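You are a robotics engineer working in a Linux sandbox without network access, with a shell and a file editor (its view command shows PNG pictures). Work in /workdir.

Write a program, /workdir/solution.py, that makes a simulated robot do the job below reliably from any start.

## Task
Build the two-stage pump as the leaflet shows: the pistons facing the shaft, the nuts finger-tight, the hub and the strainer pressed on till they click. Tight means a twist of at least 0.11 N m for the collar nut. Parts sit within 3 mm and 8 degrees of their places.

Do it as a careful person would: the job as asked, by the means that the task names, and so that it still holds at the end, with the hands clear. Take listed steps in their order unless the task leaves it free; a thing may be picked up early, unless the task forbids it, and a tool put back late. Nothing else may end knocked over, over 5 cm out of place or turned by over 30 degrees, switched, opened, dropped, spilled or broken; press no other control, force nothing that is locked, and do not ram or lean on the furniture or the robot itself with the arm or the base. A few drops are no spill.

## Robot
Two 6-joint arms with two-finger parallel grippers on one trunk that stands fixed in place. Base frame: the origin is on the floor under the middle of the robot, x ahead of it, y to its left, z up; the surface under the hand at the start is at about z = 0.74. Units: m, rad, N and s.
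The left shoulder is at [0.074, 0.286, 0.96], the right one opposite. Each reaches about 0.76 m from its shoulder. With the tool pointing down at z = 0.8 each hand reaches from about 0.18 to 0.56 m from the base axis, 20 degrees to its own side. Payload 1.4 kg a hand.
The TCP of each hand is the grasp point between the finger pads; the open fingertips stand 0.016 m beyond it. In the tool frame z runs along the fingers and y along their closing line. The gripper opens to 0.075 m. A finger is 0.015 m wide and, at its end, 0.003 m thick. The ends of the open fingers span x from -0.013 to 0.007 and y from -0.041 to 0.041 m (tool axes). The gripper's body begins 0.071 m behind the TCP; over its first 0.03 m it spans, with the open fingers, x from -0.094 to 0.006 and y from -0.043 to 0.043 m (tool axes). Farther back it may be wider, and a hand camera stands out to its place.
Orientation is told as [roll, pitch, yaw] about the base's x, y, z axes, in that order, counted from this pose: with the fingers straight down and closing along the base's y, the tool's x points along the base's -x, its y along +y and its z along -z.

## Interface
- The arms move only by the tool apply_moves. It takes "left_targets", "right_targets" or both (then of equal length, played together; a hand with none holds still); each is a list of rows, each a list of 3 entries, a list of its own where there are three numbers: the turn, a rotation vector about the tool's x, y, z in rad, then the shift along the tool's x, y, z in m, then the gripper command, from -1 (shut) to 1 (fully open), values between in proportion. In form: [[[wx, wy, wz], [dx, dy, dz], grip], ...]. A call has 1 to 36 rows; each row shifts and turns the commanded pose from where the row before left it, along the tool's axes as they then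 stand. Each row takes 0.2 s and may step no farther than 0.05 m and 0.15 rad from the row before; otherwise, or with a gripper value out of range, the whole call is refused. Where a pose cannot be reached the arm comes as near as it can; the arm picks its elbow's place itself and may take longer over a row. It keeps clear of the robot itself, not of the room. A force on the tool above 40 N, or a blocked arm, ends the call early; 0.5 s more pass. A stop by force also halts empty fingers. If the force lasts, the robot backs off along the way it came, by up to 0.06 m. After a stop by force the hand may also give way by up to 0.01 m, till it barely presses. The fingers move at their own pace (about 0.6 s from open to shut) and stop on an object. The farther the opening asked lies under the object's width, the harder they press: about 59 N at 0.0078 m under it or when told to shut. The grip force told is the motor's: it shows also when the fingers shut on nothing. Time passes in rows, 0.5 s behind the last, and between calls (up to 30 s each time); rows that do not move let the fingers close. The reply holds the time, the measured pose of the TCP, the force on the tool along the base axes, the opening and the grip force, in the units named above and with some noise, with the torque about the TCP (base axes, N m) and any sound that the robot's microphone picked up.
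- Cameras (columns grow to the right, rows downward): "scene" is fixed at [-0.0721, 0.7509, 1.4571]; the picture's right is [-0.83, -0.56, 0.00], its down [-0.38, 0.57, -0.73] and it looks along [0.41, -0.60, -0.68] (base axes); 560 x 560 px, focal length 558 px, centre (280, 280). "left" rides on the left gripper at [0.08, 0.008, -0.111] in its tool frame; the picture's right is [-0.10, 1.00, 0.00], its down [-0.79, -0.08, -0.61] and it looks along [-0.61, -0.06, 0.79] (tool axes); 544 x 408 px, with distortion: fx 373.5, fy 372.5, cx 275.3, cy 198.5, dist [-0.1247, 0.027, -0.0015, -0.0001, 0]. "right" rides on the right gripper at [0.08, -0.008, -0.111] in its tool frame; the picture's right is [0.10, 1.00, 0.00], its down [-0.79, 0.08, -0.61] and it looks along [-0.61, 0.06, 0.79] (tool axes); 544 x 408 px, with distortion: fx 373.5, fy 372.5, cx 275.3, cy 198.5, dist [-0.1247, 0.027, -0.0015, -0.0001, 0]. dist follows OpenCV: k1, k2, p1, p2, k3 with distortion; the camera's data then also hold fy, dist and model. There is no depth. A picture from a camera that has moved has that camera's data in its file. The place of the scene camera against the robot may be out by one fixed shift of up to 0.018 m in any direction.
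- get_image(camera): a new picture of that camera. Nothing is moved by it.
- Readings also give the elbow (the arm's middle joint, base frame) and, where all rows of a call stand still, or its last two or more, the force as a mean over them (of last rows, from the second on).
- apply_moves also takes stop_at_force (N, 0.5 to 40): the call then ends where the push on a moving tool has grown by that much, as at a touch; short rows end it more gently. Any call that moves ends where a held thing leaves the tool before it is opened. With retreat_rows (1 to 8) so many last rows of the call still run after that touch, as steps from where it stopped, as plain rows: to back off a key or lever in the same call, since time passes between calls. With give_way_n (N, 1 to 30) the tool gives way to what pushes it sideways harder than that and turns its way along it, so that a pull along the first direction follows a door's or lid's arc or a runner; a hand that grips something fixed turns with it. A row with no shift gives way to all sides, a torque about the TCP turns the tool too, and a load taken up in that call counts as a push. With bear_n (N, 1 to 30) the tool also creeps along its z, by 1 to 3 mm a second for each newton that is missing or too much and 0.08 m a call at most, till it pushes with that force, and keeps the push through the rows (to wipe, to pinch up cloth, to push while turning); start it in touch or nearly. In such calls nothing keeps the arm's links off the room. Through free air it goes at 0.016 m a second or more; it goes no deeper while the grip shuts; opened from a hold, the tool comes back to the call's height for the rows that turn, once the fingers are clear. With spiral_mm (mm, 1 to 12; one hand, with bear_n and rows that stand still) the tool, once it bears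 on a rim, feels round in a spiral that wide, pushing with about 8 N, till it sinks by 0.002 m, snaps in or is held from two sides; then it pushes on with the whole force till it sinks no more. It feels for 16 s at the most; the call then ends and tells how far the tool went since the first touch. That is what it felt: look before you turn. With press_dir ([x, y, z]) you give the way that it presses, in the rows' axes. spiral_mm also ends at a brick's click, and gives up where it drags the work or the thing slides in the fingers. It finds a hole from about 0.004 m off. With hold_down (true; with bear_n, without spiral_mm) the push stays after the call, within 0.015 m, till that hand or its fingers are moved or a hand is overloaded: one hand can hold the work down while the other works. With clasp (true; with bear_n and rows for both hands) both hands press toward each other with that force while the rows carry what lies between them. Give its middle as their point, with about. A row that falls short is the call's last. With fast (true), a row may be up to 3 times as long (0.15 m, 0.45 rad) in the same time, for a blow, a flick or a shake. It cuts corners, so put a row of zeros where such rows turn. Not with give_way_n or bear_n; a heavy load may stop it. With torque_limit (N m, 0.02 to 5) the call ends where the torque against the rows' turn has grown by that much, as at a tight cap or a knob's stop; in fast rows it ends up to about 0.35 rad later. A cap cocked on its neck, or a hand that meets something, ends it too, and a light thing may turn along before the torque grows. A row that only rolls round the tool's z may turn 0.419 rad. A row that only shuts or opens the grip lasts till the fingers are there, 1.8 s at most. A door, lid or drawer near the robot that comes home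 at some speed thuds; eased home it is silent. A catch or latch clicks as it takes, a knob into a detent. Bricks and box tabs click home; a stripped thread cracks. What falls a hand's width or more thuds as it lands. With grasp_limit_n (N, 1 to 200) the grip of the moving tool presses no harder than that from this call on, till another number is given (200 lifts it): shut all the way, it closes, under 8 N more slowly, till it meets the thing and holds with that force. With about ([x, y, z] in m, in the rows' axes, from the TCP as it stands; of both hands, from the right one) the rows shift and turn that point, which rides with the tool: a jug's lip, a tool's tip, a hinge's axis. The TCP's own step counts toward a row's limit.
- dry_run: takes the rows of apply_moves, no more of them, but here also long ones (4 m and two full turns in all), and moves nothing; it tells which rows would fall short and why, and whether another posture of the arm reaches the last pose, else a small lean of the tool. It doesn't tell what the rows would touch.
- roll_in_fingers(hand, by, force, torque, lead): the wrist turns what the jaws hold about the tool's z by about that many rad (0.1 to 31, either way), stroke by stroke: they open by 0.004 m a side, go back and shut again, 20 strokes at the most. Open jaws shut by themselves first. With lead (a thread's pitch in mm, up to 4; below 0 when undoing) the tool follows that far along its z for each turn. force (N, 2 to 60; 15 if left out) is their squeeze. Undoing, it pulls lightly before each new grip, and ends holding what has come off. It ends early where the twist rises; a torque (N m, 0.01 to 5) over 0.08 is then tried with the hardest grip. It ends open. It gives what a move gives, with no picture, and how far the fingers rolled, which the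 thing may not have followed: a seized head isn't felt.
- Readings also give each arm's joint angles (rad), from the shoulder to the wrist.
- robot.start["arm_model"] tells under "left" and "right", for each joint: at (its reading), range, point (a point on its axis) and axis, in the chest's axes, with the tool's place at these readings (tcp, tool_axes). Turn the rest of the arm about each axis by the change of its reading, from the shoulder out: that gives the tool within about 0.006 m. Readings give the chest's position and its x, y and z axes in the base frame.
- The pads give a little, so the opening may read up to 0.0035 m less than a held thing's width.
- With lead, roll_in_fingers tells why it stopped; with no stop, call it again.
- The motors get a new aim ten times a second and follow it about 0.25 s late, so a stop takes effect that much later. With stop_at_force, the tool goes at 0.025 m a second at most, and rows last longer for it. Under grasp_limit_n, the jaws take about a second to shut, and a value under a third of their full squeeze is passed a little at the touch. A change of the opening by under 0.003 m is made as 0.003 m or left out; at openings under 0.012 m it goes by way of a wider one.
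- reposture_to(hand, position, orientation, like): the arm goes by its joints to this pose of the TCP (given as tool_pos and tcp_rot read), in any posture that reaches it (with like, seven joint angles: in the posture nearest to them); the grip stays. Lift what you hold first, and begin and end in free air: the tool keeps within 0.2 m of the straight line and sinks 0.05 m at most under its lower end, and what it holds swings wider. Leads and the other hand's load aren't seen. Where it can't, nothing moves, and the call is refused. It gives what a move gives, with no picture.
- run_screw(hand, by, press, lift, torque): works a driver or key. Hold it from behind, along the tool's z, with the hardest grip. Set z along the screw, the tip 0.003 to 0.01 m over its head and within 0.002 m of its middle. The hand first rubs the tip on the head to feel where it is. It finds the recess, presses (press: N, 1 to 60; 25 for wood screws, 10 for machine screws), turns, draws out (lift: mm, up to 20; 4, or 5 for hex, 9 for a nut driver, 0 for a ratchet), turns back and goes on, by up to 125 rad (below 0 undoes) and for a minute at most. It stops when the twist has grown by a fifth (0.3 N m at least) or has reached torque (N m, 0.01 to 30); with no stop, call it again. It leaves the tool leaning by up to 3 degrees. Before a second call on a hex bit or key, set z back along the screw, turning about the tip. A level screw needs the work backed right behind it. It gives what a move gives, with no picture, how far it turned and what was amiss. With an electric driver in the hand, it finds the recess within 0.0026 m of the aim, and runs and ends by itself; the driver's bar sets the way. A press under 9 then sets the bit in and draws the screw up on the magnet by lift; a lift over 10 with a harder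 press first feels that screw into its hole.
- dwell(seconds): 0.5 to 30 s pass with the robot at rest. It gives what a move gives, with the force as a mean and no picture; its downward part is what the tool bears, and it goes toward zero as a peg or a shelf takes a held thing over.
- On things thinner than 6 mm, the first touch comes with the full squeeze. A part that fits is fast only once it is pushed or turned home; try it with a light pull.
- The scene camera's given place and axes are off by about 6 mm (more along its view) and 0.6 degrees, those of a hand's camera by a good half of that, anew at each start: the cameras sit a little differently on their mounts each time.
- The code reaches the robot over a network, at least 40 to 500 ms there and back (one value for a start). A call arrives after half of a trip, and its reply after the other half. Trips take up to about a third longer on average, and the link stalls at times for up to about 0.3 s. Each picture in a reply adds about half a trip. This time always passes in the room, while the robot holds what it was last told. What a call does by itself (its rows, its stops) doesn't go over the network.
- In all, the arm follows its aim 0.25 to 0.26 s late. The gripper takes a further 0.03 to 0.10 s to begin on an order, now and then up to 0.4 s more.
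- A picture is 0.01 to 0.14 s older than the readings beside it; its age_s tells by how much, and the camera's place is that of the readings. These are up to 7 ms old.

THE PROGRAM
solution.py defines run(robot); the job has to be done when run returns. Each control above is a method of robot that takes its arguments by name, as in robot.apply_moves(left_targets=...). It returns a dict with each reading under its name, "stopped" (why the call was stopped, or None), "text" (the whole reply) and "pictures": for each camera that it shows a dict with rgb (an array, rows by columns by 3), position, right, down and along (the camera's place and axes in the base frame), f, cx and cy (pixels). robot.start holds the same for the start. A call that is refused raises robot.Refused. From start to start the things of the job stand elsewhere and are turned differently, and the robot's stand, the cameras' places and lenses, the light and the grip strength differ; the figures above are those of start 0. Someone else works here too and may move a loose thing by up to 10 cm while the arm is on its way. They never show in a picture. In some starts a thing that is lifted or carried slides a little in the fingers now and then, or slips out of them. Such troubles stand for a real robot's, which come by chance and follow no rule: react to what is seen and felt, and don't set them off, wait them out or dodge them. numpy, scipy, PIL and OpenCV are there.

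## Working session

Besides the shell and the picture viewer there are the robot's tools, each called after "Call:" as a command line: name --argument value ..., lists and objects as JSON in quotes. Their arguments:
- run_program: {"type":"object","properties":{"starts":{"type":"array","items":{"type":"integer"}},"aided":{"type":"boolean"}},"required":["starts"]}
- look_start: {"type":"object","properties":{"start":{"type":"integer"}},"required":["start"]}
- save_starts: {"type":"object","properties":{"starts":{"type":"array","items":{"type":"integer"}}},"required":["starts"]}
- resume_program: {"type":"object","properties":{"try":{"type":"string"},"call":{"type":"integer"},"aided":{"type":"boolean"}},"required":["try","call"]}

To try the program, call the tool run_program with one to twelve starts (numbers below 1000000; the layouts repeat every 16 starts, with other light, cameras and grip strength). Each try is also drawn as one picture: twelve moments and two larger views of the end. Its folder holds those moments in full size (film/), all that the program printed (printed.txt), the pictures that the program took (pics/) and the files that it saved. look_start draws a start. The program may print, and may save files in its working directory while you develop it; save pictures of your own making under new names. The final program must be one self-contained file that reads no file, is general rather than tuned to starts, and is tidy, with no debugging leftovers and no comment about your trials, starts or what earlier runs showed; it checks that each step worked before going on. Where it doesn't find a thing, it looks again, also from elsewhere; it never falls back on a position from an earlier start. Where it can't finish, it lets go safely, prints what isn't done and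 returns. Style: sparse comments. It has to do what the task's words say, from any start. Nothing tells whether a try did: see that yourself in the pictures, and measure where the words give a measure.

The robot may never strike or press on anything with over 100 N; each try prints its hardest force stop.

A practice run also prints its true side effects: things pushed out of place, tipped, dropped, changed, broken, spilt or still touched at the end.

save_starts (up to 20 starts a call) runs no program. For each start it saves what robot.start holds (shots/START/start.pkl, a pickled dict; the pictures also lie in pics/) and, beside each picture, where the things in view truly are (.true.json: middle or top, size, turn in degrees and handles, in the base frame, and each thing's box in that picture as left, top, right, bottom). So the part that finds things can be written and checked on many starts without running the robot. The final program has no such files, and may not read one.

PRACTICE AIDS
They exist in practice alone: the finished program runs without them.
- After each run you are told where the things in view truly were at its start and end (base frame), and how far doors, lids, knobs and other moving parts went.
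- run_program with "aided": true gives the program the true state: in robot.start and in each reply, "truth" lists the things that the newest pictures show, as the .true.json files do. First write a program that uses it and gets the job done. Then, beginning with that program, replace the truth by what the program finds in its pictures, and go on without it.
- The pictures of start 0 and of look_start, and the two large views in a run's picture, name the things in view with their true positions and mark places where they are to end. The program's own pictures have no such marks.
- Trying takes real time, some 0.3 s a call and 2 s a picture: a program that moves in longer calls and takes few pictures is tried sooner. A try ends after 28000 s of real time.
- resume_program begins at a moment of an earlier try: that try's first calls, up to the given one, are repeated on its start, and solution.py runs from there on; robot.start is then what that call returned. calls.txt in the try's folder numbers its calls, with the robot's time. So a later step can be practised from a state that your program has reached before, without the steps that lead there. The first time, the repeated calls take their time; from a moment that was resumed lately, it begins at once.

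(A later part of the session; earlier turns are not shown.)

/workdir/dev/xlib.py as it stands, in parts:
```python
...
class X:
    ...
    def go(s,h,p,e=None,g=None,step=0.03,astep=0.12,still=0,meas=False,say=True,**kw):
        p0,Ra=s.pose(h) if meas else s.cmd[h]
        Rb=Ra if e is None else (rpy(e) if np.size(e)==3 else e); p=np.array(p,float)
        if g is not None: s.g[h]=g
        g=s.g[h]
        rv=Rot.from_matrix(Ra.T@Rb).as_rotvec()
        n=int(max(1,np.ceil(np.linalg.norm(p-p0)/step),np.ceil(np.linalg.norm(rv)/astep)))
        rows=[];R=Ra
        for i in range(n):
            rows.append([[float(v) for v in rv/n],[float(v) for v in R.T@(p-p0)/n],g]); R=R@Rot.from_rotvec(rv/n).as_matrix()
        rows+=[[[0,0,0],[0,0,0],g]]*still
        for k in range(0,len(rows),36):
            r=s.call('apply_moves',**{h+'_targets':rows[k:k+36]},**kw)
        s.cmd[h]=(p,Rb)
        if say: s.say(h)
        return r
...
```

View /workdir/tmp/v.png

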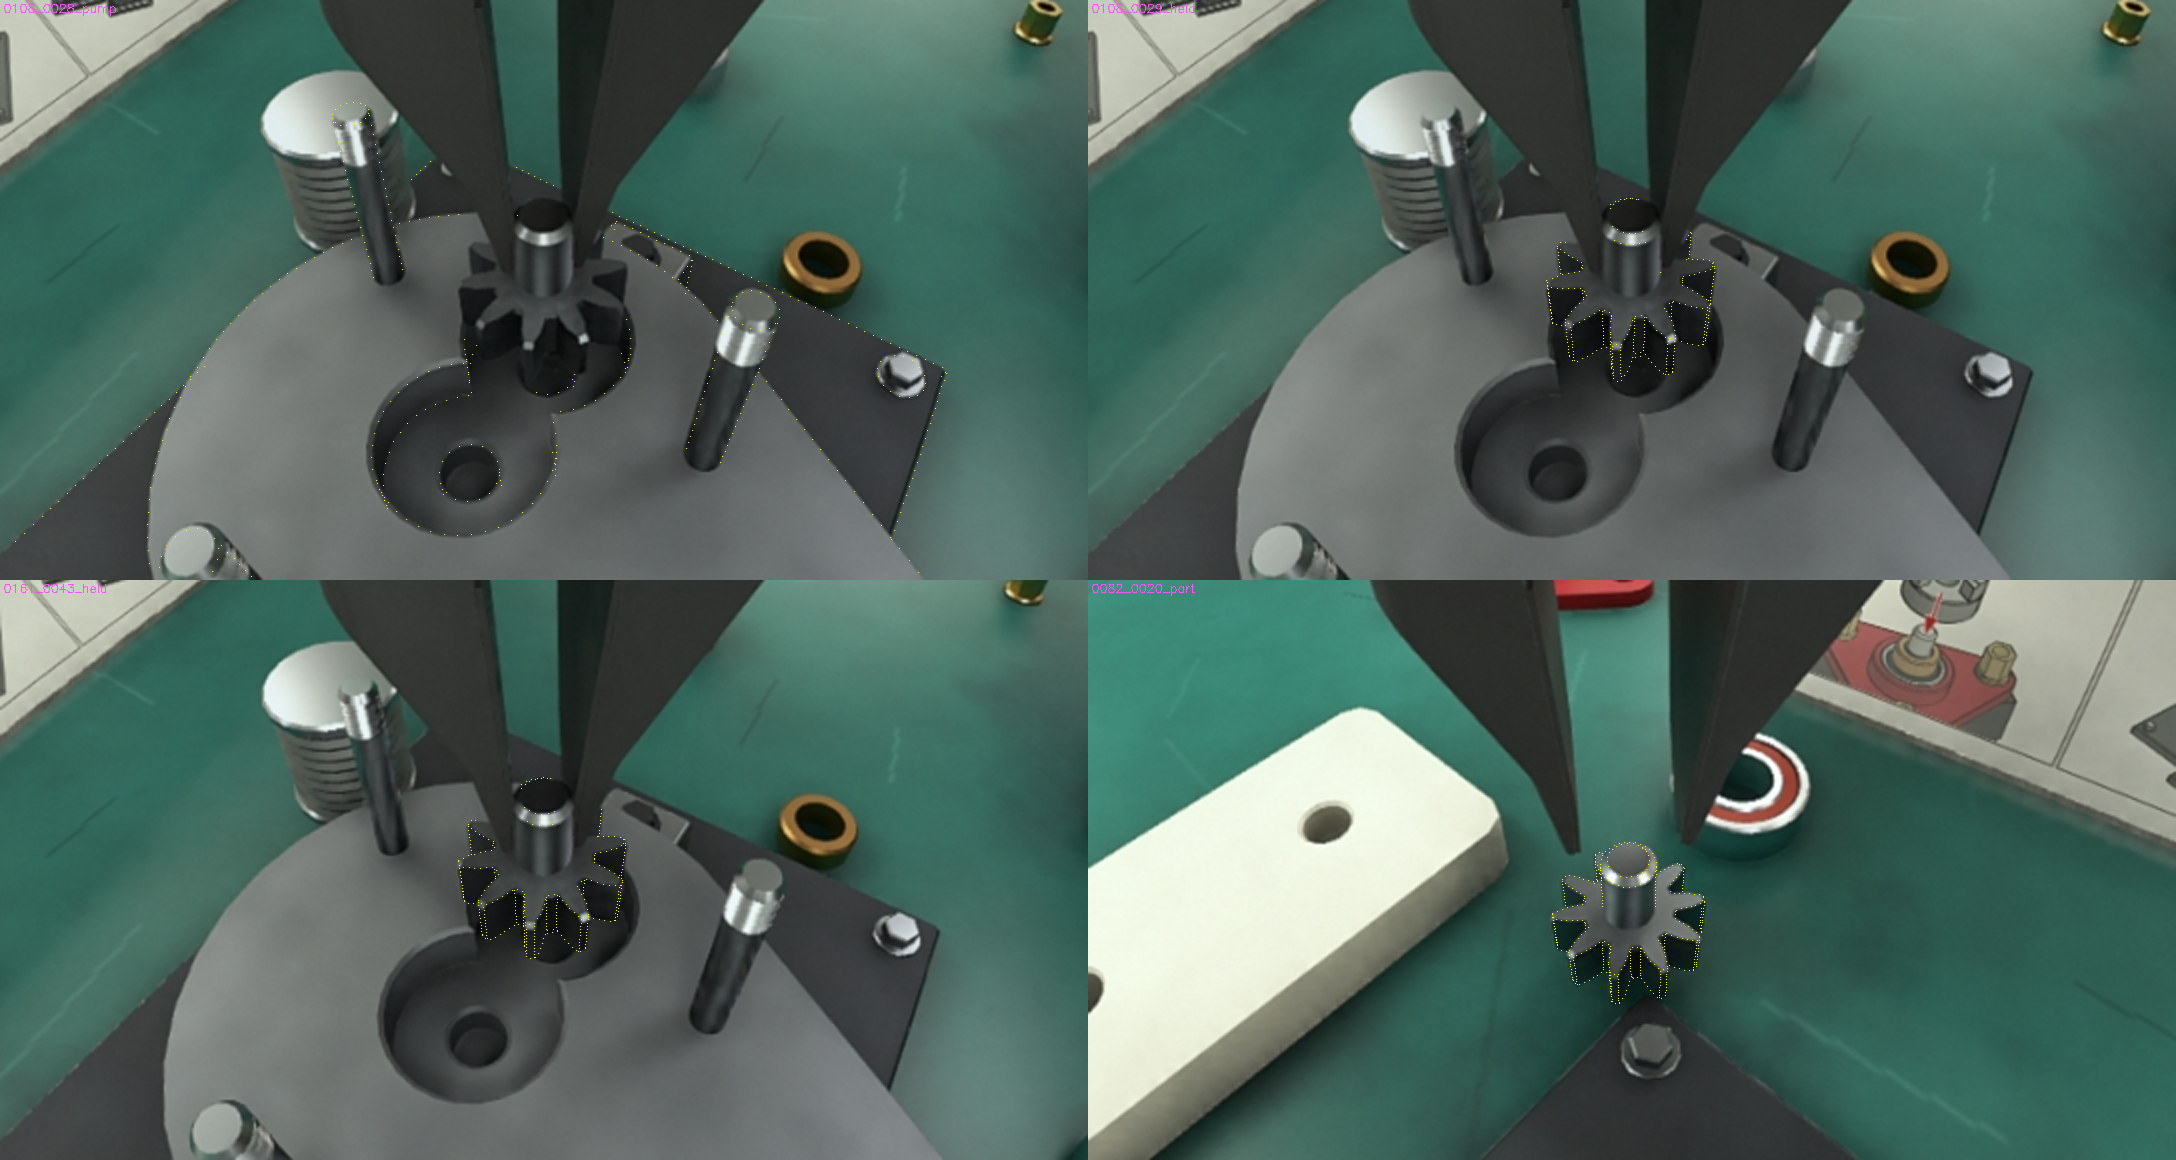

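```bash
cd /workdir && cat dev/xlib.py | head -40; sed -n '/^6[6-9] \|^7[0-7] \|^8[3-9] \|^9[01] /p' runs/047_start84/mycalls.txt | grep -v get_image | sed -E 's/apply_moves //; s/cpu [0-9.]+ wall [0-9.]+ //' | cut -c1-200; cat src/55_detect.py | sed -n '/^def refit/,/^def [a-z]*_/p' | head -40
```

```text
import numpy as np, pickle, time, os, sys
from scipy.spatial.transform import Rotation as Rot
np.set_printoptions(precision=4,suppress=True,linewidth=200)
R0=np.diag([-1.,1,-1])
def rpy(r): return Rot.from_euler('xyz',r).as_matrix()@R0
def torpy(R): return Rot.from_matrix(R@R0).as_euler('xyz')
class X:
    def __init__(s,robot):
        s.robot=robot; s.last=robot.start; s.log=[('start',{},robot.start)]
        s.cmd={h:s.pose(h) for h in ('left','right')}; s.g={'left':1,'right':1}
    def pose(s,h):
        r=s.last; return np.array(r[h+'_tool_pos']), rpy(r[h+'_tcp_rot'])
    def call(s,name,**kw):
        r=getattr(s.robot,name)(**kw)
        s.log.append((name,kw,r))
        if 'left_tool_pos' in r: s.last=r
        return r
    def extra(s,r):
        std=('time_s','left_t','right_t','left_w','right_w','left_o','right_o','left_g','right_g','left_j','right_j','left_e','right_e','chest','left_m','right_m','left joints','right joints')
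        return [l for l in r['text'].split('\n') if not l.startswith(std)]
    def go(s,h,p,e=None,g=None,step=0.03,astep=0.12,still=0,meas=False,say=True,**kw):
        p0,Ra=s.pose(h) if meas else s.cmd[h]
        Rb=Ra if e is None else (rpy(e) if np.size(e)==3 else e); p=np.array(p,float)
        if g is not None: s.g[h]=g
        g=s.g[h]
        rv=Rot.from_matrix(Ra.T@Rb).as_rotvec()
        n=int(max(1,np.ceil(np.linalg.norm(p-p0)/step),np.ceil(np.linalg.norm(rv)/astep)))
        rows=[];R=Ra
        for i in range(n):
            rows.append([[float(v) for v in rv/n],[float(v) for v in R.T@(p-p0)/n],g]); R=R@Rot.from_rotvec(rv/n).as_matrix()
        rows+=[[[0,0,0],[0,0,0],g]]*still
        for k in range(0,len(rows),36):
            r=s.call('apply_moves',**{h+'_targets':rows[k:k+36]},**kw)
        s.cmd[h]=(p,Rb)
        if say: s.say(h)
        return r
    def say(s,h):
        r=s.last; p,Rb=s.cmd[h]; pm,Rm=s.pose(h)
        print(f"{r['time_s']:.1f} {h[0]} cmd",p,'err mm',np.round((pm-p)*1e3,1),'deg',np.round(np.degrees(Rot.from_matrix(Rm@Rb.T).as_rotvec()),2),'F',r[h+'_wrist_force'],'op',r[h+'_opening'],r['stopped'] or '',s.extra(r) or '')
    def pic(s,c):
66 right rows 14 {} sim 8.2 | [0.2076, -0.5194, 0.9593] [0.8, 0.8, -0.4] [0.0, 0.02, 0.03] op 0.0 |  
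67 left rows 34 {} sim 7.4 | [0.544, 0.1577, 0.824] [-3.9, 1.2, 0.1] [0.0, -0.04, 0.02] op 0.0508 |  
69 left rows 4 {} sim 4.4 | [0.5414, 0.1598, 0.7966] [-4.8, 1.2, -0.3] [0.0, -0.02, 0.01] op 0.0207 |  
71 left rows 1 {} sim 0.9 | [0.5415, 0.1599, 0.7947] [-0.1, -0.4, -0.9] [-0.01, 0.02, 0.04] op 0.0207 |  
72 left rows 1 {} sim 0.8 | [0.5445, 0.158, 0.7996] [-2.6, 0.1, -0.4] [0.01, 0.02, -0.01] op 0.0207 |  
73 left rows 1 {} sim 0.7 | [0.5438, 0.1591, 0.799] [3.8, -1.2, -0.7] [-0.02, -0.02, -0.01] op 0.0207 |  
74 left rows 3 {'stop_at_force': 7} sim 1.4 | [0.5433, 0.1592, 0.7808] [0.2, -0.1, 1.3] [-0.01, 0.01, -0.01] op 0.0207 |  
75 left rows 1 {'stop_at_force': 7} sim 0.8 | [0.5432, 0.1591, 0.7796] [-3.9, 1.3, 2.7] [-0.02, 0.01, -0.02] op 0.0209 |  
76 left rows 1 {'stop_at_force': 7} sim 1.1 | [0.5433, 0.1592, 0.7815] [-4.0, 1.4, 1.4] [-0.01, 0.01, 0.01] op 0.0207 | stopped in row 1 (left hand): the force on the tool changed by as much as was as
77 left rows 1 {'stop_at_force': 7} sim 1.2 | [0.5442, 0.1584, 0.7815] [-3.2, 0.9, 0.5] [-0.02, -0.01, -0.02] op 0.0207 | stopped in row 1 (left hand): the force on the tool changed by as much as was 
83 left rows 1 {} sim 0.9 | [0.5451, 0.1648, 0.7959] [4.0, -1.1, -1.1] [-0.03, 0.01, -0.04] op 0.0207 |  
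84 left rows 1 {} sim 0.8 | [0.5498, 0.163, 0.8036] [-3.9, 1.2, 0.5] [-0.02, -0.06, 0.03] op 0.0207 |  
85 left rows 1 {} sim 0.8 | [0.5447, 0.1645, 0.7988] [5.8, -0.6, -1.0] [0.03, 0.05, -0.03] op 0.0207 |  
86 left rows 3 {'stop_at_force': 7} sim 1.3 | [0.5473, 0.1639, 0.785] [-0.4, -0.4, 0.4] [0.01, 0.05, 0.03] op 0.0207 |  
87 left rows 1 {'stop_at_force': 7} sim 1.1 | [0.5473, 0.1638, 0.782] [-1.8, 1.2, 0.3] [-0.01, 0.02, 0.0] op 0.0207 | stopped in row 1 (left hand): the force on the tool changed by as much as was aske
88 left rows 1 {'stop_at_force': 7} sim 0.8 | [0.5472, 0.1646, 0.7816] [3.0, -0.7, 3.3] [0.0, 0.04, 0.03] op 0.0209 |  
89 left rows 1 {'stop_at_force': 7} sim 0.8 | [0.5469, 0.1638, 0.7816] [4.1, -1.1, 3.5] [0.01, 0.06, -0.01] op 0.0209 |  
90 left rows 1 {} sim 0.9 | [0.5472, 0.1641, 0.7816] [-1.8, -0.3, 1.7] [0.01, 0.03, 0.02] op 0.011 |  
91 left rows 1 {} sim 0.8 | [0.5445, 0.1647, 0.7876] [-2.6, 1.0, -1.3] [0.01, -0.03, 0.07] op 0.011 |  
def refit(view, kind, pose, others, spread):
    """Fits a resting part whose place is known to about `spread` mm."""
    about = frame(carry(pose, kind.shape.middle))
    far = 2.6 * spread * MM * view.focal[0] / norm(about[:3, 3] - view.pose[:3, 3])
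    reaches = [reach for reach in (12, 7, 4) if reach < far] + [3, 2]
    if tilt_of(pose) < LEVEL:
        sigma = sizes((spread, spread, 2), (0, 0, 6 if kind.period and kind is not PLATE else 0))
        return Fit([(view, kind.shape, pose, others)], about, sigma, reaches)
    sigma = sizes((spread, spread, 3), 6)
    rolled = [pose @ flat(yaw=spin) for spin in turns(72 if kind is SHAFT else 360)]
    fits = [Fit([(view, kind.shape, pose, others)], about, sigma, [max(reaches[0], 6), *reaches[1:]]) for pose in rolled]
    best, pose = max(zip(fits, rolled), key=lambda pair: pair[0].quality)
    for _ in range(2 if best.quality > 0.22 else 0):
        fit = best_fit([(view, kind.shape, best.move @ pose, others)], about, sigma, (4, 3, 2), scatter(sizes(1.5, 3), 7))
        gain, fit.move = fit.quality - best.quality, fit.move @ best.move
        best = fit
        if gain < 0.03:
            break
    return best


def spin_scores(view, marks, poses, others):
```

```bash
cd /workdir; ls; wc -l src/*; ls runs | tail -15
```

```text
dev
mk
pics
runs
shots
solution.py
src
start0
tmp
   113 src/00_base.py
   210 src/10_shape.py
   190 src/20_view.py
   114 src/25_parts.py
   131 src/30_chain.py
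   305 src/40_arm.py
   293 src/50_scene.py
   249 src/55_detect.py
   296 src/60_plan.py
   252 src/70_survey.py
   392 src/75_handle.py
   122 src/77_nuts.py
   170 src/80_job.py
  2837 total
044_start61
045_start66
046_start67
047_start75
047_start76
047_start77
047_start79
047_start80
047_start81
047_start82
047_start83
047_start84
047_start86
047_start88
047_start90
```

```bash
cd /workdir; cat src/60_plan*
```

```text
# ---------------------------------------------------------------- choosing arm, grasp and pose

PITCHES = [0, 7, 14, 20, 25, 29, 33, 40]
STEEPEST = {SHAFT: 27, STRAINER: 27, NUT: 35}
BARE = Relief()


class Seat:
    """Where a part belongs. On its way down it has to find a hole or pin `mouth` mm above the goal. A light push
    may leave it `short` mm above the goal, and the fingers may be held up by `leeway` mm. The goals move with the
    `anchor`, if there is one."""

    def __init__(self, kind, goals, mouth, short=2.5, leeway=0, anchor=None):
        self.kind, self.goals, self.anchor = kind, np.array(goals), anchor
        self.mouth, self.short, self.leeway = mouth * MM, short * MM, leeway * MM

    def nearest(self, pose):
        return self.goals[norm(gaps(self.goals, pose[None])).argmin()]

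    def awkward(self, poses):
        """A cost for leaning the hand so far that the part won't readily go in."""
        pitch = pitch_of(poses) / DEG
        return 3.5 * ((pitch < -15) | (pitch > STEEPEST.get(self.kind, 90)))

    def follow(self, change):
        if self.kind is SHAFT:
            self.goals = self.goals @ flat(yaw=-yaw_of(change))
        else:
            self.goals = change @ self.goals


class Plan:
    def __init__(self, cost, arm, part, grasp, goal):
        self.cost, self.arm, self.part, self.grasp, self.goal, self.final = cost, arm, part, grasp, goal, False


def cheapest(plans):
    return min((plan for plan in plans if plan and plan.cost < np.inf), key=lambda plan: plan.cost, default=None)


@functools.cache
def level_grasps(kind):
    grip, grasps = kind.grips[0], []
    for pitch in PITCHES + [-12, -24]:
        grasps += grip.grasps(grip.yaws, pitch * DEG)
        grasps += grip.grasps(grip.yaws, pitch * DEG, rise=5 * MM, price=0.4) * (kind is PISTON)
    return grasps


@functools.cache
def rough_grasps(kind):
    """Also shallow, steep and lopsided ones, which do for fetching a part from an awkward place."""
    grasps, first = list(level_grasps(kind)), kind.grips[0]
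    for pitch in (46, 52, 60, -36):
        grasps += first.grasps(first.yaws, pitch * DEG)
    for grip in kind.grips:
        for flip in (0, math.pi)[:1 if len(grip.yaws) > 30 else 2]:
            for pitch in (0, 14, 26, 38, -14):
                for rise in (0, 11.5 * MM - grip.low)[:1 + (grip.low < 10 * MM)]:
                    grasps += grip.grasps(grip.yaws, pitch * DEG, 0, flip, rise, 1.0)
        for flip in (0, math.pi):
            for pitch in (0, 14, 26, 36, -14, -26):
                for roll in (7, 13, 20, 27, 33):
                    grasps += grip.grasps(grip.yaws, pitch * DEG, roll * DEG, flip, 0, 1.5 + (roll / 22) ** 2)
            for pitch in (7, 20, 31, 42, 47, 53, -7, -20, -33, -40) if len(grip.yaws) < 10 else ():
                for roll in (0, 7, 13, 20, 27, 33):
                    grasps += grip.grasps(grip.yaws, pitch * DEG, roll * DEG, flip, 0, 4.5 + (roll / 22) ** 2)
    return grasps


@functools.cache
def hooks(kind):
    """Poses with the shut fingertips in the part's bore."""
    grasps = []
    for pitch in (0, 14, 26, 36, -14, -26):
        for roll in (0, 12, 20, 27, 33, 39, -12, -20, -27, -33, -39):
            rotation = rot(X * roll * DEG) @ rot(-Y * pitch * DEG) @ DOWN
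            hook = Grasp(frame(Z * (kind.bore - 2 * MM) - rotation[:, 2] * TIP, rotation), 0.0, 0.0, (roll / 30) ** 2)
            grasps += [hook.moved(flat(yaw=yaw)) for yaw in turns(15)]
    return grasps


def grasps_of(part, rough=False):
    if part.upright:
        return rough_grasps(part.kind) if rough else level_grasps(part.kind)
    if tilt_of(part.pose) < 30 * DEG:
        return rough_grasps(part.kind)
    grasps = [grasp for grip in part.kind.grips for grasp in grip.side_grasps(-part.pose[2, :3])]
    own = Relief([carry(part.pose, part.kind.skin)])
    free = crowding(part.pose @ poses_of(grasps), [grasp.opening + MM for grasp in grasps], own) < np.inf
    return [grasp for grasp, able in zip(grasps, free) if able] + rough_grasps(part.kind) * (tilt_of(part.pose) < 1)


def poses_of(grasps):
    return np.array([grasp.pose for grasp in grasps]).reshape(-1, 4, 4)


def pitch_of(poses):
    return np.arcsin(np.clip(-poses[:, 2, 0], -1, 1))


def lean_cost(poses):
    pitch = pitch_of(poses)
    return np.where(pitch < -0.02, 0.3 + np.abs(pitch / (36 * DEG)) ** 2, np.abs(pitch / (28 * DEG)) ** 2.3)


def strain(arm, poses, relief, lift=0.0):
    """A cost for nearing the arm's limits at the poses and up to `lift` above them; infinite beyond them,
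    and where the wrist's motor would touch something."""
    joints, room = arm.chain.solve(poses)
    room[relief.rise(arm.chain.wrists(poses, joints), MOTOR_SKIN, 6) > -4 * MM] = -1
    able = np.flatnonzero(room > 0)
    if len(able) and np.any(lift):
        raised = poses[able].copy()
        raised[:, 2, 3] += np.broadcast_to(lift, len(poses))[able]
        room[able] = np.minimum(room[able], arm.chain.solve(raised, joints[able])[1] + 0.03)
    awkward = 0.08 * joints[:, 5] ** 2 + 0.5 * (joints[:, 4] - 1.57) ** 2
    return np.where(room > 0, 4 * np.maximum(0.3 - room, 0) + awkward, np.inf)


def crowding(poses, openings, relief, leeway=0.0):
    """A cost for how near the hand comes to things at the poses; infinite where it would touch."""
    cost = np.where(relief.rise(poses, BODY_SKIN, 6) < leeway - 4 * MM, 0.0, np.inf)
    for side, skin in FINGER_SKINS.items():
        fingers = poses.copy()
        fingers[:, :3, 3] += poses[:, :3, 1] * side * np.reshape(openings, (-1, 1)) / 2
        for margin, price in ((1.5, np.inf), (3, 1.0), (6, 0.4), (10, 0.15)):
            able = np.flatnonzero(np.isfinite(cost))
            cost[able[relief.rise(fingers[able], skin, margin) > leeway]] += price
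    return cost


def bare_costs(place, grasps):
    """The cost of each grasp for a part at that place on an empty table, whatever the arm."""
    poses = place @ poses_of(grasps)
    return lean_cost(poses) + crowding(poses, [grasp.opening for grasp in grasps], BARE) + 99 * (poses[:, 2, 2] > -0.4)


def pose_costs(arm, kind, places, grasps, others, seat=None):
    """For each place of a part (rows) and each grasp (columns), the cost of having the hand there."""
    poses = (places[:, None] @ poses_of(grasps)).reshape(-1, 4, 4)
    cost = np.full(len(poses), np.inf)
    away = poses[:, :2, 3] - arm.chain.shoulder[:2]
    spin = np.arctan2(-poses[:, 0, 1], poses[:, 1, 1]) - np.arctan2(away[:, 1], away[:, 0])
    able = np.flatnonzero((poses[:, 2, 2] < -0.4) & (np.cos(spin) > -0.6) & (norm(away - 0.25 * poses[:, :2, 2]) < 0.56))
    lift = np.repeat(others.rise(places, kind.cloud, MARGIN), len(grasps))[able]
    cost[able] = strain(arm, poses[able], others, np.maximum(lift, 0.02) + HEADROOM) + lean_cost(poses[able])
    able = np.flatnonzero(np.isfinite(cost))
    openings = np.tile([grasp.opening for grasp in grasps], len(places))[able]
    cost[able] += crowding(poses[able], openings, others, seat.leeway if seat else 0.0)
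    cost[able] += seat.awkward(poses[able]) if seat else 0.0
    for failure in arm.failures:
        gap = gaps(poses[able], failure[None])
        cost[able] += 1.2 * (norm(gap[:, :2]) < 0.02) * (norm(gap[:, 3:]) < 0.4)
    return cost.reshape(len(places), len(grasps))


class Planner:
    def __init__(self, arms, scene):
        self.arms, self.scene = arms, scene

    @staticmethod
    def picks(arm, part, grasps, others):
        """Those of the grasps by which the arm can take the part, the cheapest first, and their costs."""
        cost = pose_costs(arm, part.kind, part.pose[None], grasps, others)[0] + [grasp.price for grasp in grasps]
        able = np.flatnonzero(np.isfinite(cost))
        eyes = (part.pose @ poses_of([grasps[k] for k in able]) @ arm.mount)[:, :3, 3]
        near, far = (others.hides(eyes + Z * height, part.middle + Z * 4 * MM) for height in (0.018, 0.045))
        cost[able] += 0.6 * near + 0.6 * far + 2.8 * (near & far)
        order = able[np.argsort(cost[able])]
        return [grasps[k] for k in order], cost[order]

    def effort(self, part, others, rough=True):
        return min(min(self.picks(arm, part, grasps_of(part, rough), others)[1], default=np.inf) for arm in self.arms)

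    def move(self, part, goals, extra=0.0, seat=None, most=200, rough=False):
        """The cheapest way to take the part to one of the goals, each of which has its own extra cost."""
        others, plans = self.scene.relief([part]), []
        for arm in self.arms:
            grasps, picks = self.picks(arm, part, grasps_of(part, rough), others)
            if len(grasps) and len(goals):
                best = np.argsort(picks + bare_costs(goals[0], grasps))[:most]
                grasps, picks = [grasps[k] for k in best], picks[best]
                cost = pose_costs(arm, part.kind, goals, grasps, others, seat) + picks + np.reshape(extra, (-1, 1))
                goal, grasp = np.unravel_index(cost.argmin(), cost.shape)
                plans.append(Plan(cost.min(), arm, part, grasps[grasp], goals[goal]))
        return cheapest(plans)

    def place(self, arm, goals, extra=0.0, seat=None):
        """The cheapest goal for what the arm holds, as it holds it."""
        part, grasp = arm.load, Grasp(inv(arm.hold), arm.width, arm.passing - MM)
        if len(goals) == 0:
            return None
        cost = pose_costs(arm, part.kind, goals, [grasp], self.scene.relief([part]), seat)[:, 0] + extra
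        return cheapest([Plan(cost.min(), arm, part, grasp, goals[cost.argmin()])])

    def stands(self, part, tilt=0.0):
        """Poses on free table at that tilt, with a cost for each."""
        spots, room = self.scene.free_spots(part)
        reach = norm(spots[:, None] - [arm.chain.shoulder[:2] for arm in self.arms])
        cost = 20 * np.maximum(0.06 - room, 0) + 5 * np.abs(reach - 0.36).min(1) + norm(spots - part.middle[:2]) / 2
        chosen = []
        for bias in (0, 8 * np.maximum(reach.max(1) - 0.42, 0), 4 * norm(spots - part.middle[:2])):
            for _ in range(min(4, len(spots))):
                chosen.append(np.argmin(cost + bias + 9 * (norm(spots[:, None] - spots[chosen]) < 0.05).any(1)))
        yaws, rest = turns(30), part.kind.rest(righted(part.pose, tilt) if tilt else np.eye(3))
        poses = [flat(*spots[k], TABLE, yaw) @ rest for k in chosen for yaw in yaws]
        return np.array(poses).reshape(-1, 4, 4), np.repeat(cost[chosen], len(yaws))

    def stages(self, part, seat):
        """Upright poses on free table, with the cost of going on from each to the seat."""
        kind, others, grasps = part.kind, self.scene.relief([part]), level_grasps(part.kind)
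        stands, cost = self.stands(part)
        rest = np.full(len(stands), np.inf)
        for arm in self.arms if len(stands) else ():
            seating = pose_costs(arm, kind, seat.goals, grasps, others, seat).min(0)
            best = np.argsort(seating)[:16]
            rest = np.minimum(rest, (pose_costs(arm, kind, stands, [grasps[k] for k in best], others) + seating[best]).min(1))
        best = np.argsort(cost + rest)[:min(70, np.isfinite(rest).sum())]
        return stands[best], (cost + rest)[best]

    def staging(self, part, seat):
        return self.move(part, *self.stages(part, seat), most=40, rough=True)

    def dragging(self, part, _):
        """The cheapest way to drag a flat part straight over the table to where it is easier to take."""
        kind, others, plans = part.kind, self.scene.relief([part]), []
        if not (kind.bore and part.upright) or self.effort(part, others, False) < 2:
            return None
        steps = polar(np.arange(1, 13)[:, None] * 0.012, turns(15))
        places = np.array([frame(np.r_[step, 0]) @ part.pose for step in steps.reshape(-1, 2)])
        free = np.cumprod((others.rise(places, kind.cloud, 4.5) < 2 * MM).reshape(steps.shape[:2]), 0).ravel() > 0
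        onward = np.full(len(places), np.inf)
        for arm in self.arms:
            onward[free] = np.minimum(onward[free], pose_costs(arm, kind, places[free], level_grasps(kind)[::3], others).min(1))
        for arm in self.arms:
            for hook, price in list(zip(*self.picks(arm, part, hooks(kind), others)))[:24]:
                way = np.full(len(places), np.inf)
                way[free] = pose_costs(arm, kind, places[free], [hook], others)[:, 0] + hook.price
                way = np.maximum.accumulate(np.maximum(way, price).reshape(steps.shape[:2])) + 6 * norm(steps)
                cost = way.ravel() + onward
                plans.append(Plan(cost.min(), arm, part, hook, places[cost.argmin()]))
        return cheapest(plans)

    def tipping(self, part, _):
        """The cheapest way to turn a tumbled part so far that it will fall on toward upright."""
        tilt = tilt_of(part.pose) - 70 * DEG
        if tilt > (0.6 if part.kind in (SHAFT, STRAINER) else 0.1):
            return self.move(part, *self.stands(part, tilt), most=24)
        return None

    def relaying(self, part, _):
        """The cheapest way to lay a lying part where it is easier to stand up."""
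        (stands, cost), others = self.stands(part, tilt_of(part.pose)), self.scene.relief([part])
        if tilt_of(part.pose) < 30 * DEG or len(stands) == 0:
            return None
        grasps = grasps_of(Part(part.kind, stands[0]))
        effort = bare_costs(stands[0], grasps) + bare_costs(flat(z=TABLE), grasps) + [grasp.price for grasp in grasps]
        righting = [grasps[k] for k in np.argsort(effort)[:24]]
        cost += np.min([pose_costs(arm, part.kind, stands, righting, others).min(1, initial=np.inf) for arm in self.arms], 0)
        return self.move(part, stands, cost, most=24)

    def clearing(self, part, _):
        """The cheapest way to set aside a neighbour that keeps the hand off the part."""
        plans, now = [], self.effort(part, self.scene.relief([part]))
        for other in self.scene.loose():
            if now > 3 and other is not part and other.kind is not BOARD and norm(other.middle - part.middle) < 0.2:
                then = self.effort(part, self.scene.relief([part, other]))
                if then < now - 2:
                    stands, cost = self.stands(other, tilt_of(other.pose) * (not other.upright))
                    far = norm(stands[:, :2, 3] - part.middle[:2]) > 0.15
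                    plans.append(self.move(other, stands[far], cost[far] + then, most=24, rough=True))
        return cheapest(plans)

    def shut_in(self, part):
        """Whether a loose part would be hard to take once the pump has grown."""
        grid = slab(-0.07, 0.07, -0.07, 0.07, 0.105)
        built = [carry(self.scene.pump, grid[norm(grid[:, :2]) < 0.063]), carry(self.scene.on_pump(z=110), HUB.skin)]
        now = self.scene.relief([part])
        later = Relief(built, now)
        return (part.kind not in (BOARD, IDLER, SHAFT) and self.effort(part, later, False) > 3
                and self.effort(part, later) > np.clip(self.effort(part, now) + 1, 4, 6.5))

    def choose(self, seat, parts, direct=True):
        """The next move toward filling the seat with one of the parts."""
        best = cheapest(self.move(part, seat.goals, seat=seat) for part in parts if direct and part.upright)
        if best:
            best.final = True
        detours = {self.staging: 2.0, self.dragging: 3.5, self.clearing: 6.0, self.tipping: 8.0, self.relaying: 16.0}
        for detour, price in detours.items():
            if not best or best.cost > price + 2:
                plan = cheapest(detour(part, seat) for part in parts)
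                if plan:
                    plan.cost += price
                    best = cheapest([best, plan])
        return best
```

```bash
cd /workdir; cat src/50_scene*
```

```text
# ---------------------------------------------------------------- what stands on the table

class Grasp:
    """A tool pose in a part's frame, with the opening that holds the part and the one that passes it. Fingers that
    meet the part aslant stand `skew` wider till it turns with them; then `slant` changes its pose in the hand."""

    def __init__(self, pose, width, opening, price=0.0, skew=0.0, slant=None):
        self.pose, self.width, self.opening, self.price, self.skew, self.slant = pose, width, opening, price, skew, slant

    def moved(self, move, price=0.0):
        return Grasp(move @ self.pose, self.width, self.opening, self.price + price, self.skew, self.slant)


class Grip:
    """Two faces of a part, `width` apart along y about `at`, that the fingertips may pass from `top` down to `low`,
    the lower finger of a rolled hand down to `deep`. The part offers them again turned by each of `yaws`."""

    def __init__(self, width, low, top, yaws=range(0, 360, 10), at=(0, 0), slack=4.5, deep=None):
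        self.width, self.low, self.top, self.slack, self.deep = np.array([width, low, top, slack, deep or low]) * MM
        self.yaws, self.at = np.array(yaws) * DEG, np.array(at) * MM

    def grasps(self, yaws, pitch, roll=0.0, flip=0.0, rise=0.0, price=0.0):
        """A positive pitch leans the hand toward its camera; a roll lifts one finger above the other."""
        cos, sin = math.cos(roll), math.sin(roll)
        depth = self.top - self.low - rise
        if roll:
            depth = min(self.top - self.deep - rise - self.slack * sin, (self.width * sin + 9 * MM) / cos)
        width, bite = self.width * cos + depth * sin, depth * cos - self.width * sin
        rotation = rot(X * roll) @ rot(Z * flip) @ rot(-Y * pitch) @ DOWN
        crossing = np.r_[np.clip(6 * math.sin(pitch), -4, 4) * MM, 0, TIP - max(abs(pitch) - 0.7, 0) * 8 * MM]
        drop = (6 * MM - abs(crossing[0])) * abs(math.sin(pitch))
        middle = np.r_[self.at + [0, (width * cos - self.width) / 2], self.top - depth + width * sin / 2 + drop]
        pose, price = frame(middle - rotation @ crossing, rotation), price + max(0.0, 6 - bite / MM) * 0.5
        square = turned(pose, -X * roll, np.r_[self.at + [0, self.width / 2], self.top])
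        square[1, 3] = self.at[1]
        grasp = Grasp(pose, self.width, width + 2 * self.slack, price, width - self.width, inv(square) @ pose)
        return [grasp.moved(flat(yaw=yaw)) for yaw in yaws if bite > 2.4 * MM]

    def side_grasps(self, down):
        """For a part on its side, in whose frame `down` points down; the fingers close about level."""
        grasps = []
        for yaw in self.yaws[np.abs(polar(1.0, self.yaws + math.pi / 2) @ down[:2]) < 0.52]:
            line = rot(Z * yaw) @ Y
            along, steep = unit(down - line * (down @ line)), max(abs(down @ line) - 0.25, 0)
            opening = self.width + 2 * self.slack + steep * self.width * 0.7
            for closing in (line, -line)[:1 if len(self.yaws) > 30 else 2]:
                for pitch in np.arange(-50, 58, 6) * DEG:
                    rotation = rot(-closing * pitch) @ np.c_[np.cross(closing, along), closing, along]
                    for height in np.linspace(self.low + 2 * MM, self.top - 4 * MM, 3):
                        for bite, price in ((8 * MM, 1.0), (4.5 * MM, 1.7)):
                            place = rot(Z * yaw) @ np.r_[self.at, height] - rotation @ [5 * MM * math.sin(pitch), 0, TIP - bite]
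                            grasps.append(Grasp(frame(place, rotation), self.width, opening,
                                                price + 6 * abs(down @ line) + 12 * steep))
        return grasps


class Wall(Grip):
    """The grip with one finger in a ring's bore, which takes only so much of the finger's widening end."""

    def __init__(self, outer, bore, low, top):
        inner, self.bore = math.sqrt(bore ** 2 - 7 ** 2), bore * MM
        super().__init__(outer - inner, low, top, range(0, 360, 15), (0, -(outer + inner) / 2), 2.8)

    def grasps(self, yaws, pitch, roll=0.0, flip=0.0, rise=0.0, price=0.0):
        side = round(math.cos(flip))
        for more in np.arange(12) * MM:
            for grasp in super().grasps([0], pitch, roll, flip, rise + more, price):
                end = carry(grasp.pose, FINGERS[side].points + Y * side * grasp.opening / 2 + Z * MM)
                end = end[end[:, 2] < self.top + MM, :2]
                centring = -X * (end[:, 0].max() + end[:, 0].min()) / 2
                if norm(end + centring[:2]).max() < self.bore - 1.2 * MM and np.ptp(end[:, 0]) < 1.65 * self.bore:
                    return [grasp.moved(flat(yaw=yaw) @ frame(centring), 8 * roll) for yaw in yaws]
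        return []

    def side_grasps(self, down):
        return []


class Kind:
    """A sort of part. It looks the same after a turn by `period` (0: round). It is fitted by its first grip.
    It may be found `lying` at a tilt, and after a fall at any tilt up to `tumble`, on the sides given by `spins`.
    A flat part may have a `bore`, opening at that height, by which it can be dragged."""

    def __init__(self, name, pieces, count, period, grips, lying=0, tumble=180, spins=(0,), bore=0, step=1.2):
        self.name, self.count, self.period, self.grips, self.bore = name, count, period * DEG, grips, bore * MM
        self.shape = Shape(pieces, step, step / 2.4)
        self.skin, self.cloud = self.shape.skin(0.75 * step), self.shape.skin(4)
        self.height, self.radius = self.shape.high[2], norm(self.shape.hull[:, :2]).max()
        self.crown = self.cloud[self.cloud[:, 2] > 0.4 * self.height]
        usual = [(0, 0)] + [(lying, spins[0])] * (lying > 0)
        others = [(tilt, spin) for tilt in range(18, tumble + 1, 18) for spin in spins[:1 if tilt == 180 else None]]
        self.usual = len(usual)
        self.rests = [self.rest(rot(Y * tilt * DEG) @ rot(Z * spin * DEG)) for tilt, spin in usual + others]

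    def rest(self, rotation):
        """The pose on level ground with the middle over the origin."""
        pose = frame(rotation=rotation) @ frame(-self.shape.middle)
        return shifted(pose, -Z * carry(pose, self.shape.hull)[:, 2].min())


IDLER = Kind("idler gear", gear() + rod(6, 20, 41.5, 1.5, GREY), 1, 36,
             [Grip(12, 26, 40, deep=24.8), Grip(34.5, 13, 23.4, range(0, 360, 12))], spins=[18])
SHAFT = Kind("drive shaft", shaft(), 1, 36, [Grip(15, 62, 87)], lying=98, tumble=126, spins=[18])
PLATE = Kind("port plate", port_plate(), 1, 360, [Grip(37, 9, 17.6), Wall(18.4, 11.8, 8, 17.6)], tumble=36, bore=17.6)
ECCENTRIC = Kind("eccentric bearing", bearing(20, 16.4, 12.6, 9.85, 13.8, WARM), 1, 0,
                 [Grip(40, 3, 13.8), Wall(20, 9.85, 1, 13.8)], tumble=90, bore=13.8)
PISTON = Kind("piston element", piston(), 3, 360,
              [Grip(24, 11, 25.7, (0, 180), (-1, 0), deep=3), Grip(39.1, 10, 22, (90,), (0, 5.1))],
              spins=(90, 270, 0, 180))
CARRIER = Kind("bearing carrier", carrier(), 1, 120, [Grip(43, 10, 19), Wall(21.4, 17.85, 8.5, 19)],
               tumble=54, spins=(0, 30, 60, 90), bore=10)
NUT = Kind("collar nut", nut(), 3, 60,
           [Grip(13, 7, 16, range(30, 360, 60), deep=3), Grip(14, 5, 16, range(0, 180, 15), slack=3.8, deep=3)])
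BEARING = Kind("shaft bearing", bearing(17.5, 14.8, 10.5, 7.7, 10.8, GREY), 1, 0,
               [Grip(35, 4.4, 10.8, deep=2.2)], tumble=90, bore=10.8)
SPACER = Kind("bronze spacer", [Prism(circle(11.9), 0, 9.7, WARM, rims=(0.6, 1)), hole(circle(7.8), 0, 9.7, rims=(0.3, 1))],
              1, 0, [Grip(24, 2.5, 9.7)], tumble=90, bore=9.7)
HUB = Kind("coupling hub", hub(), 1, 120, [Grip(40, 3.5, 13), Grip(8.7, 14, 24, (90, 210, 330), (0, -15.3), 3.5)],
           spins=(0, 30, 60, 90))
STRAINER = Kind("suction strainer", strainer(), 1, 0, [Grip(35, 30, 52, deep=18)], lying=90)
SPIDER = Kind("drive spider", spider(), 1, 60,
              [Grip(40, 3.5, 10.3, range(0, 360, 60)), Grip(6.3, 0.5, 10.3, range(30, 360, 60), (18, 0), 3)],
              tumble=90, spins=(0, 30))
BOARD = Kind("gear board", gear_board(), 1, 180, [], tumble=0, step=2.5)
KINDS = [BOARD, PLATE, CARRIER, SHAFT, STRAINER, IDLER, ECCENTRIC, HUB, SPIDER, BEARING, PISTON, SPACER, NUT]
HOUSING = Shape(housing(), 2.5, 1.0)
HOUSING_SKIN = HOUSING.skin(1.0)
PLATE_HOLES, PLATE_BOSS = Shape(plate_holes()), Shape([Prism(circle(18.4), 7, 17.6)])


class Part:
    def __init__(self, kind, pose):
        self.kind, self.pose, self.fitted = kind, pose, False
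        self.belief, self.range, self.lift, self.spins = 5.0, 0.0, 0.0, 0.0

    @property
    def solid(self):
        return self.kind.shape, self.pose

    @property
    def middle(self):
        return carry(self.pose, self.kind.shape.middle)

    @property
    def upright(self):
        return tilt_of(self.pose) < LEVEL


class Relief:
    """The height of everything over the table. Where the hand is above it, it can also come and go straight up."""
    CELL, CORNER, SIZE = 1.5 * MM, np.array([-0.1, -0.8]), (740, 1070)

    def __init__(self, clouds=(), base=None):
        self.heights = np.full(self.SIZE, TABLE, np.float32) if base is None else base.heights.copy()
        for cloud in clouds:
            np.maximum.at(self.heights, self.cells(cloud), cloud[:, 2].astype(np.float32))
        self._grown = {}

    def cells(self, points):
        cell = np.clip((points[..., :2] - self.CORNER) / self.CELL, 0, np.array(self.SIZE) - 1).astype(np.int32)
        return cell[..., 0], cell[..., 1]

    def grown(self, margin):
        if margin not in self._grown:
            size = 2 * round(abs(margin) * MM / self.CELL) + 1
            disc = cv2.getStructuringElement(cv2.MORPH_ELLIPSE, (size, size))
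            self._grown[margin] = (cv2.dilate if margin > 0 else cv2.erode)(self.heights, disc)
        return self._grown[margin]

    def hides(self, eyes, point):
        """Whether something stands between each eye and the point."""
        lines = point + (eyes - point)[:, None] * np.linspace(0, 0.9, 50)[:, None]
        return (self.grown(1.5)[self.cells(lines)] > lines[..., 2]).any(1) | behind_trunk(eyes, point)

    def bed(self, pose, cloud, ray):
        """The pose, slid a little along the ray till the cloud just touches; unchanged if there is no such place."""
        poses = np.array([shifted(pose, ray / ray[2] * height) for height in np.arange(-10, 11) * MM])
        gap = np.abs(self.rise(poses, cloud, -3))
        return poses[gap.argmin()] if gap.min() < MM else pose

    def rise(self, poses, cloud, margin):
        """How far each pose would have to rise for the cloud to clear all that is within `margin` mm sideways."""
        heights, result = self.grown(margin), [np.zeros(0)]
        for some in (np.asarray(poses[rows], np.float32) for rows in batches(len(poses))):
            points = cloud.astype(np.float32) @ some[:, :3, :3].transpose(0, 2, 1) + some[:, None, :3, 3]
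            result.append((heights[self.cells(points)] - points[..., 2]).max(1))
        return np.concatenate(result)


def slab(x0, x1, y0, y1, height):
    grid = np.mgrid[x0:x1:MM, y0:y1:MM].reshape(2, -1).T
    return np.c_[grid, np.full(len(grid), height)]


class Scene:
    """The pump and the parts. `guesses` holds all that was ever sighted, `parts` the likeliest set of them.
    Parts of the `astray` kinds may lie on anything and in any way. `clicked` tells that a snap fit was heard to take."""

    def __init__(self):
        self.pump, self.guesses, self.parts, self.astray, self.clicked = None, [], [], set(), False
        self.ground = Relief([slab(-0.1, 0.155, -0.435, 0.435, 0.845)])
        self.floor = self.ground

    def on_pump(self, x=0.0, y=0.0, z=0.0, yaw=0.0):
        return self.pump @ flat(x * MM, y * MM, z * MM, yaw)

    def by_pump(self, part, within=0.14):
        return norm(carry(inv(self.pump), part.middle)[:2]) < within

    @staticmethod
    def in_reach(spot):
        return 0.16 < spot[0] < 0.73 and abs(spot[1]) < 0.62

    def loose(self, kind=None):
        return [part for part in self.parts if not part.fitted and kind in (None, part.kind)]

    def fitted(self, kind=None):
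        return [part for part in self.parts if part.fitted and kind in (None, part.kind)]

    def missing(self):
        return [kind for kind in KINDS if sum(part.kind is kind and part.belief > 0.8 for part in self.parts) < kind.count]

    def fixed(self):
        return [(HOUSING, self.pump)] + [part.solid for part in self.fitted()]

    def solids(self, without=()):
        return [(HOUSING, self.pump)] + [part.solid for part in self.parts if part not in without]

    def sort_out(self):
        self.guesses, self.parts = [part for part in self.guesses if part.belief > 0], []
        for part in sorted(self.guesses, key=lambda part: -part.belief - 10 * part.fitted):
            inside = any(other.kind.shape.envelops(carry(inv(other.pose) @ part.pose, part.kind.cloud)).mean() > 0.25
                         for other in self.loose() if norm(other.middle - part.middle) < 0.12)
            if part.fitted or not inside and sum(other.kind is part.kind for other in self.parts) < part.kind.count:
                self.parts.append(part)
        self.floor = Relief(self.skins([part for part in self.loose() if part.kind is not BOARD]), self.ground)

    def lose(self, part):
        self.guesses = [other for other in self.guesses if other.kind is not part.kind or other in self.parts]
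        part.belief, part.fitted = 0, False
        self.sort_out()

    def floor_for(self, kind):
        if kind in self.astray and kind is not BOARD:
            return Relief(self.skins(self.loose(kind)), self.ground)
        return self.ground if kind is BOARD else self.floor

    def footings(self, kind, pose, eye, floor):
        """The poses along the line of sight at which the part would rest on the floor."""
        middle, level = carry(pose, kind.shape.middle), tilt_of(pose) < LEVEL
        foot = carry(pose, kind.shape.hull)[:, 2].min()
        slide = (eye - middle) / (eye - middle)[2]
        track = middle + slide * (TABLE - foot + np.arange(0, 0.1, 0.002))[:, None]
        reach = np.vstack([np.zeros(2), polar(kind.radius * 0.8, turns(90))])[:5 if kind in self.astray else 1]
        heights = np.unique(floor.heights[floor.cells(track[:, None, :2] + reach)].round(3))
        last = 0.0
        for height in heights if level else np.r_[TABLE, heights]:
            placed = shifted(pose, slide * (height - foot))
            cloud = carry(placed, kind.cloud)
            gap = cloud[:, 2] - floor.heights[floor.cells(cloud)]
            borne = abs(floor.heights[floor.cells(carry(placed, kind.shape.middle))] - height) < MM
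            if not level:
                borne = gap.min() < 6 * MM
            elif kind in self.astray:
                borne = (np.abs(gap[cloud[:, 2] < height + 2 * MM]) < 2.5 * MM).mean() > 0.4
            if borne and (gap < -4 * MM).mean() < 0.1 and height > last + (2 if level else 7) * MM:
                last = height
                yield placed

    def skins(self, without):
        return [carry(self.pump, HOUSING_SKIN)] + [carry(part.pose, part.kind.skin) for part in self.parts
                                                   if part not in without]

    def relief(self, without=()):
        """All that is known, with a ramp behind it where the leaflet may lean."""
        relief = Relief(self.skins(without), self.ground)
        xs, ys = (Relief.CORNER[k] + Relief.CELL * np.arange(Relief.SIZE[k]) for k in (0, 1))
        foot = np.where(np.abs(ys - self.pump[1, 3]) < 0.4, max(0.6, self.pump[0, 3] + 0.16), 0.8)
        for part in self.loose():
            beside = np.abs(ys - part.middle[1]) < 0.12
            foot[beside] = np.maximum(foot[beside], part.middle[0] + part.kind.radius + 0.025)
        relief.heights = np.maximum(relief.heights, np.clip(TABLE + 1.7 * (xs[:, None] - foot), 0, 1.03), dtype=np.float32)
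        return relief

    def free_spots(self, part):
        """Places well clear of everything else, within the patch of table on which things were found."""
        grid = np.mgrid[0.2:0.6:0.02, -0.5:0.5:0.02].reshape(2, -1).T
        grid = grid[(grid @ self.patch[:, :2].T + self.patch[:, 2] < -0.012 - part.kind.radius / 2).all(1)]
        relief = self.relief([part])
        room = cv2.distanceTransform((relief.heights < TABLE + MM).astype(np.uint8), cv2.DIST_L2, 5) * Relief.CELL
        room = room[relief.cells(grid)] - part.kind.radius
        roomy = room > np.clip(room.max(initial=0) - 0.005, 0.008, 0.022)
        return grid[roomy], room[roomy]
```

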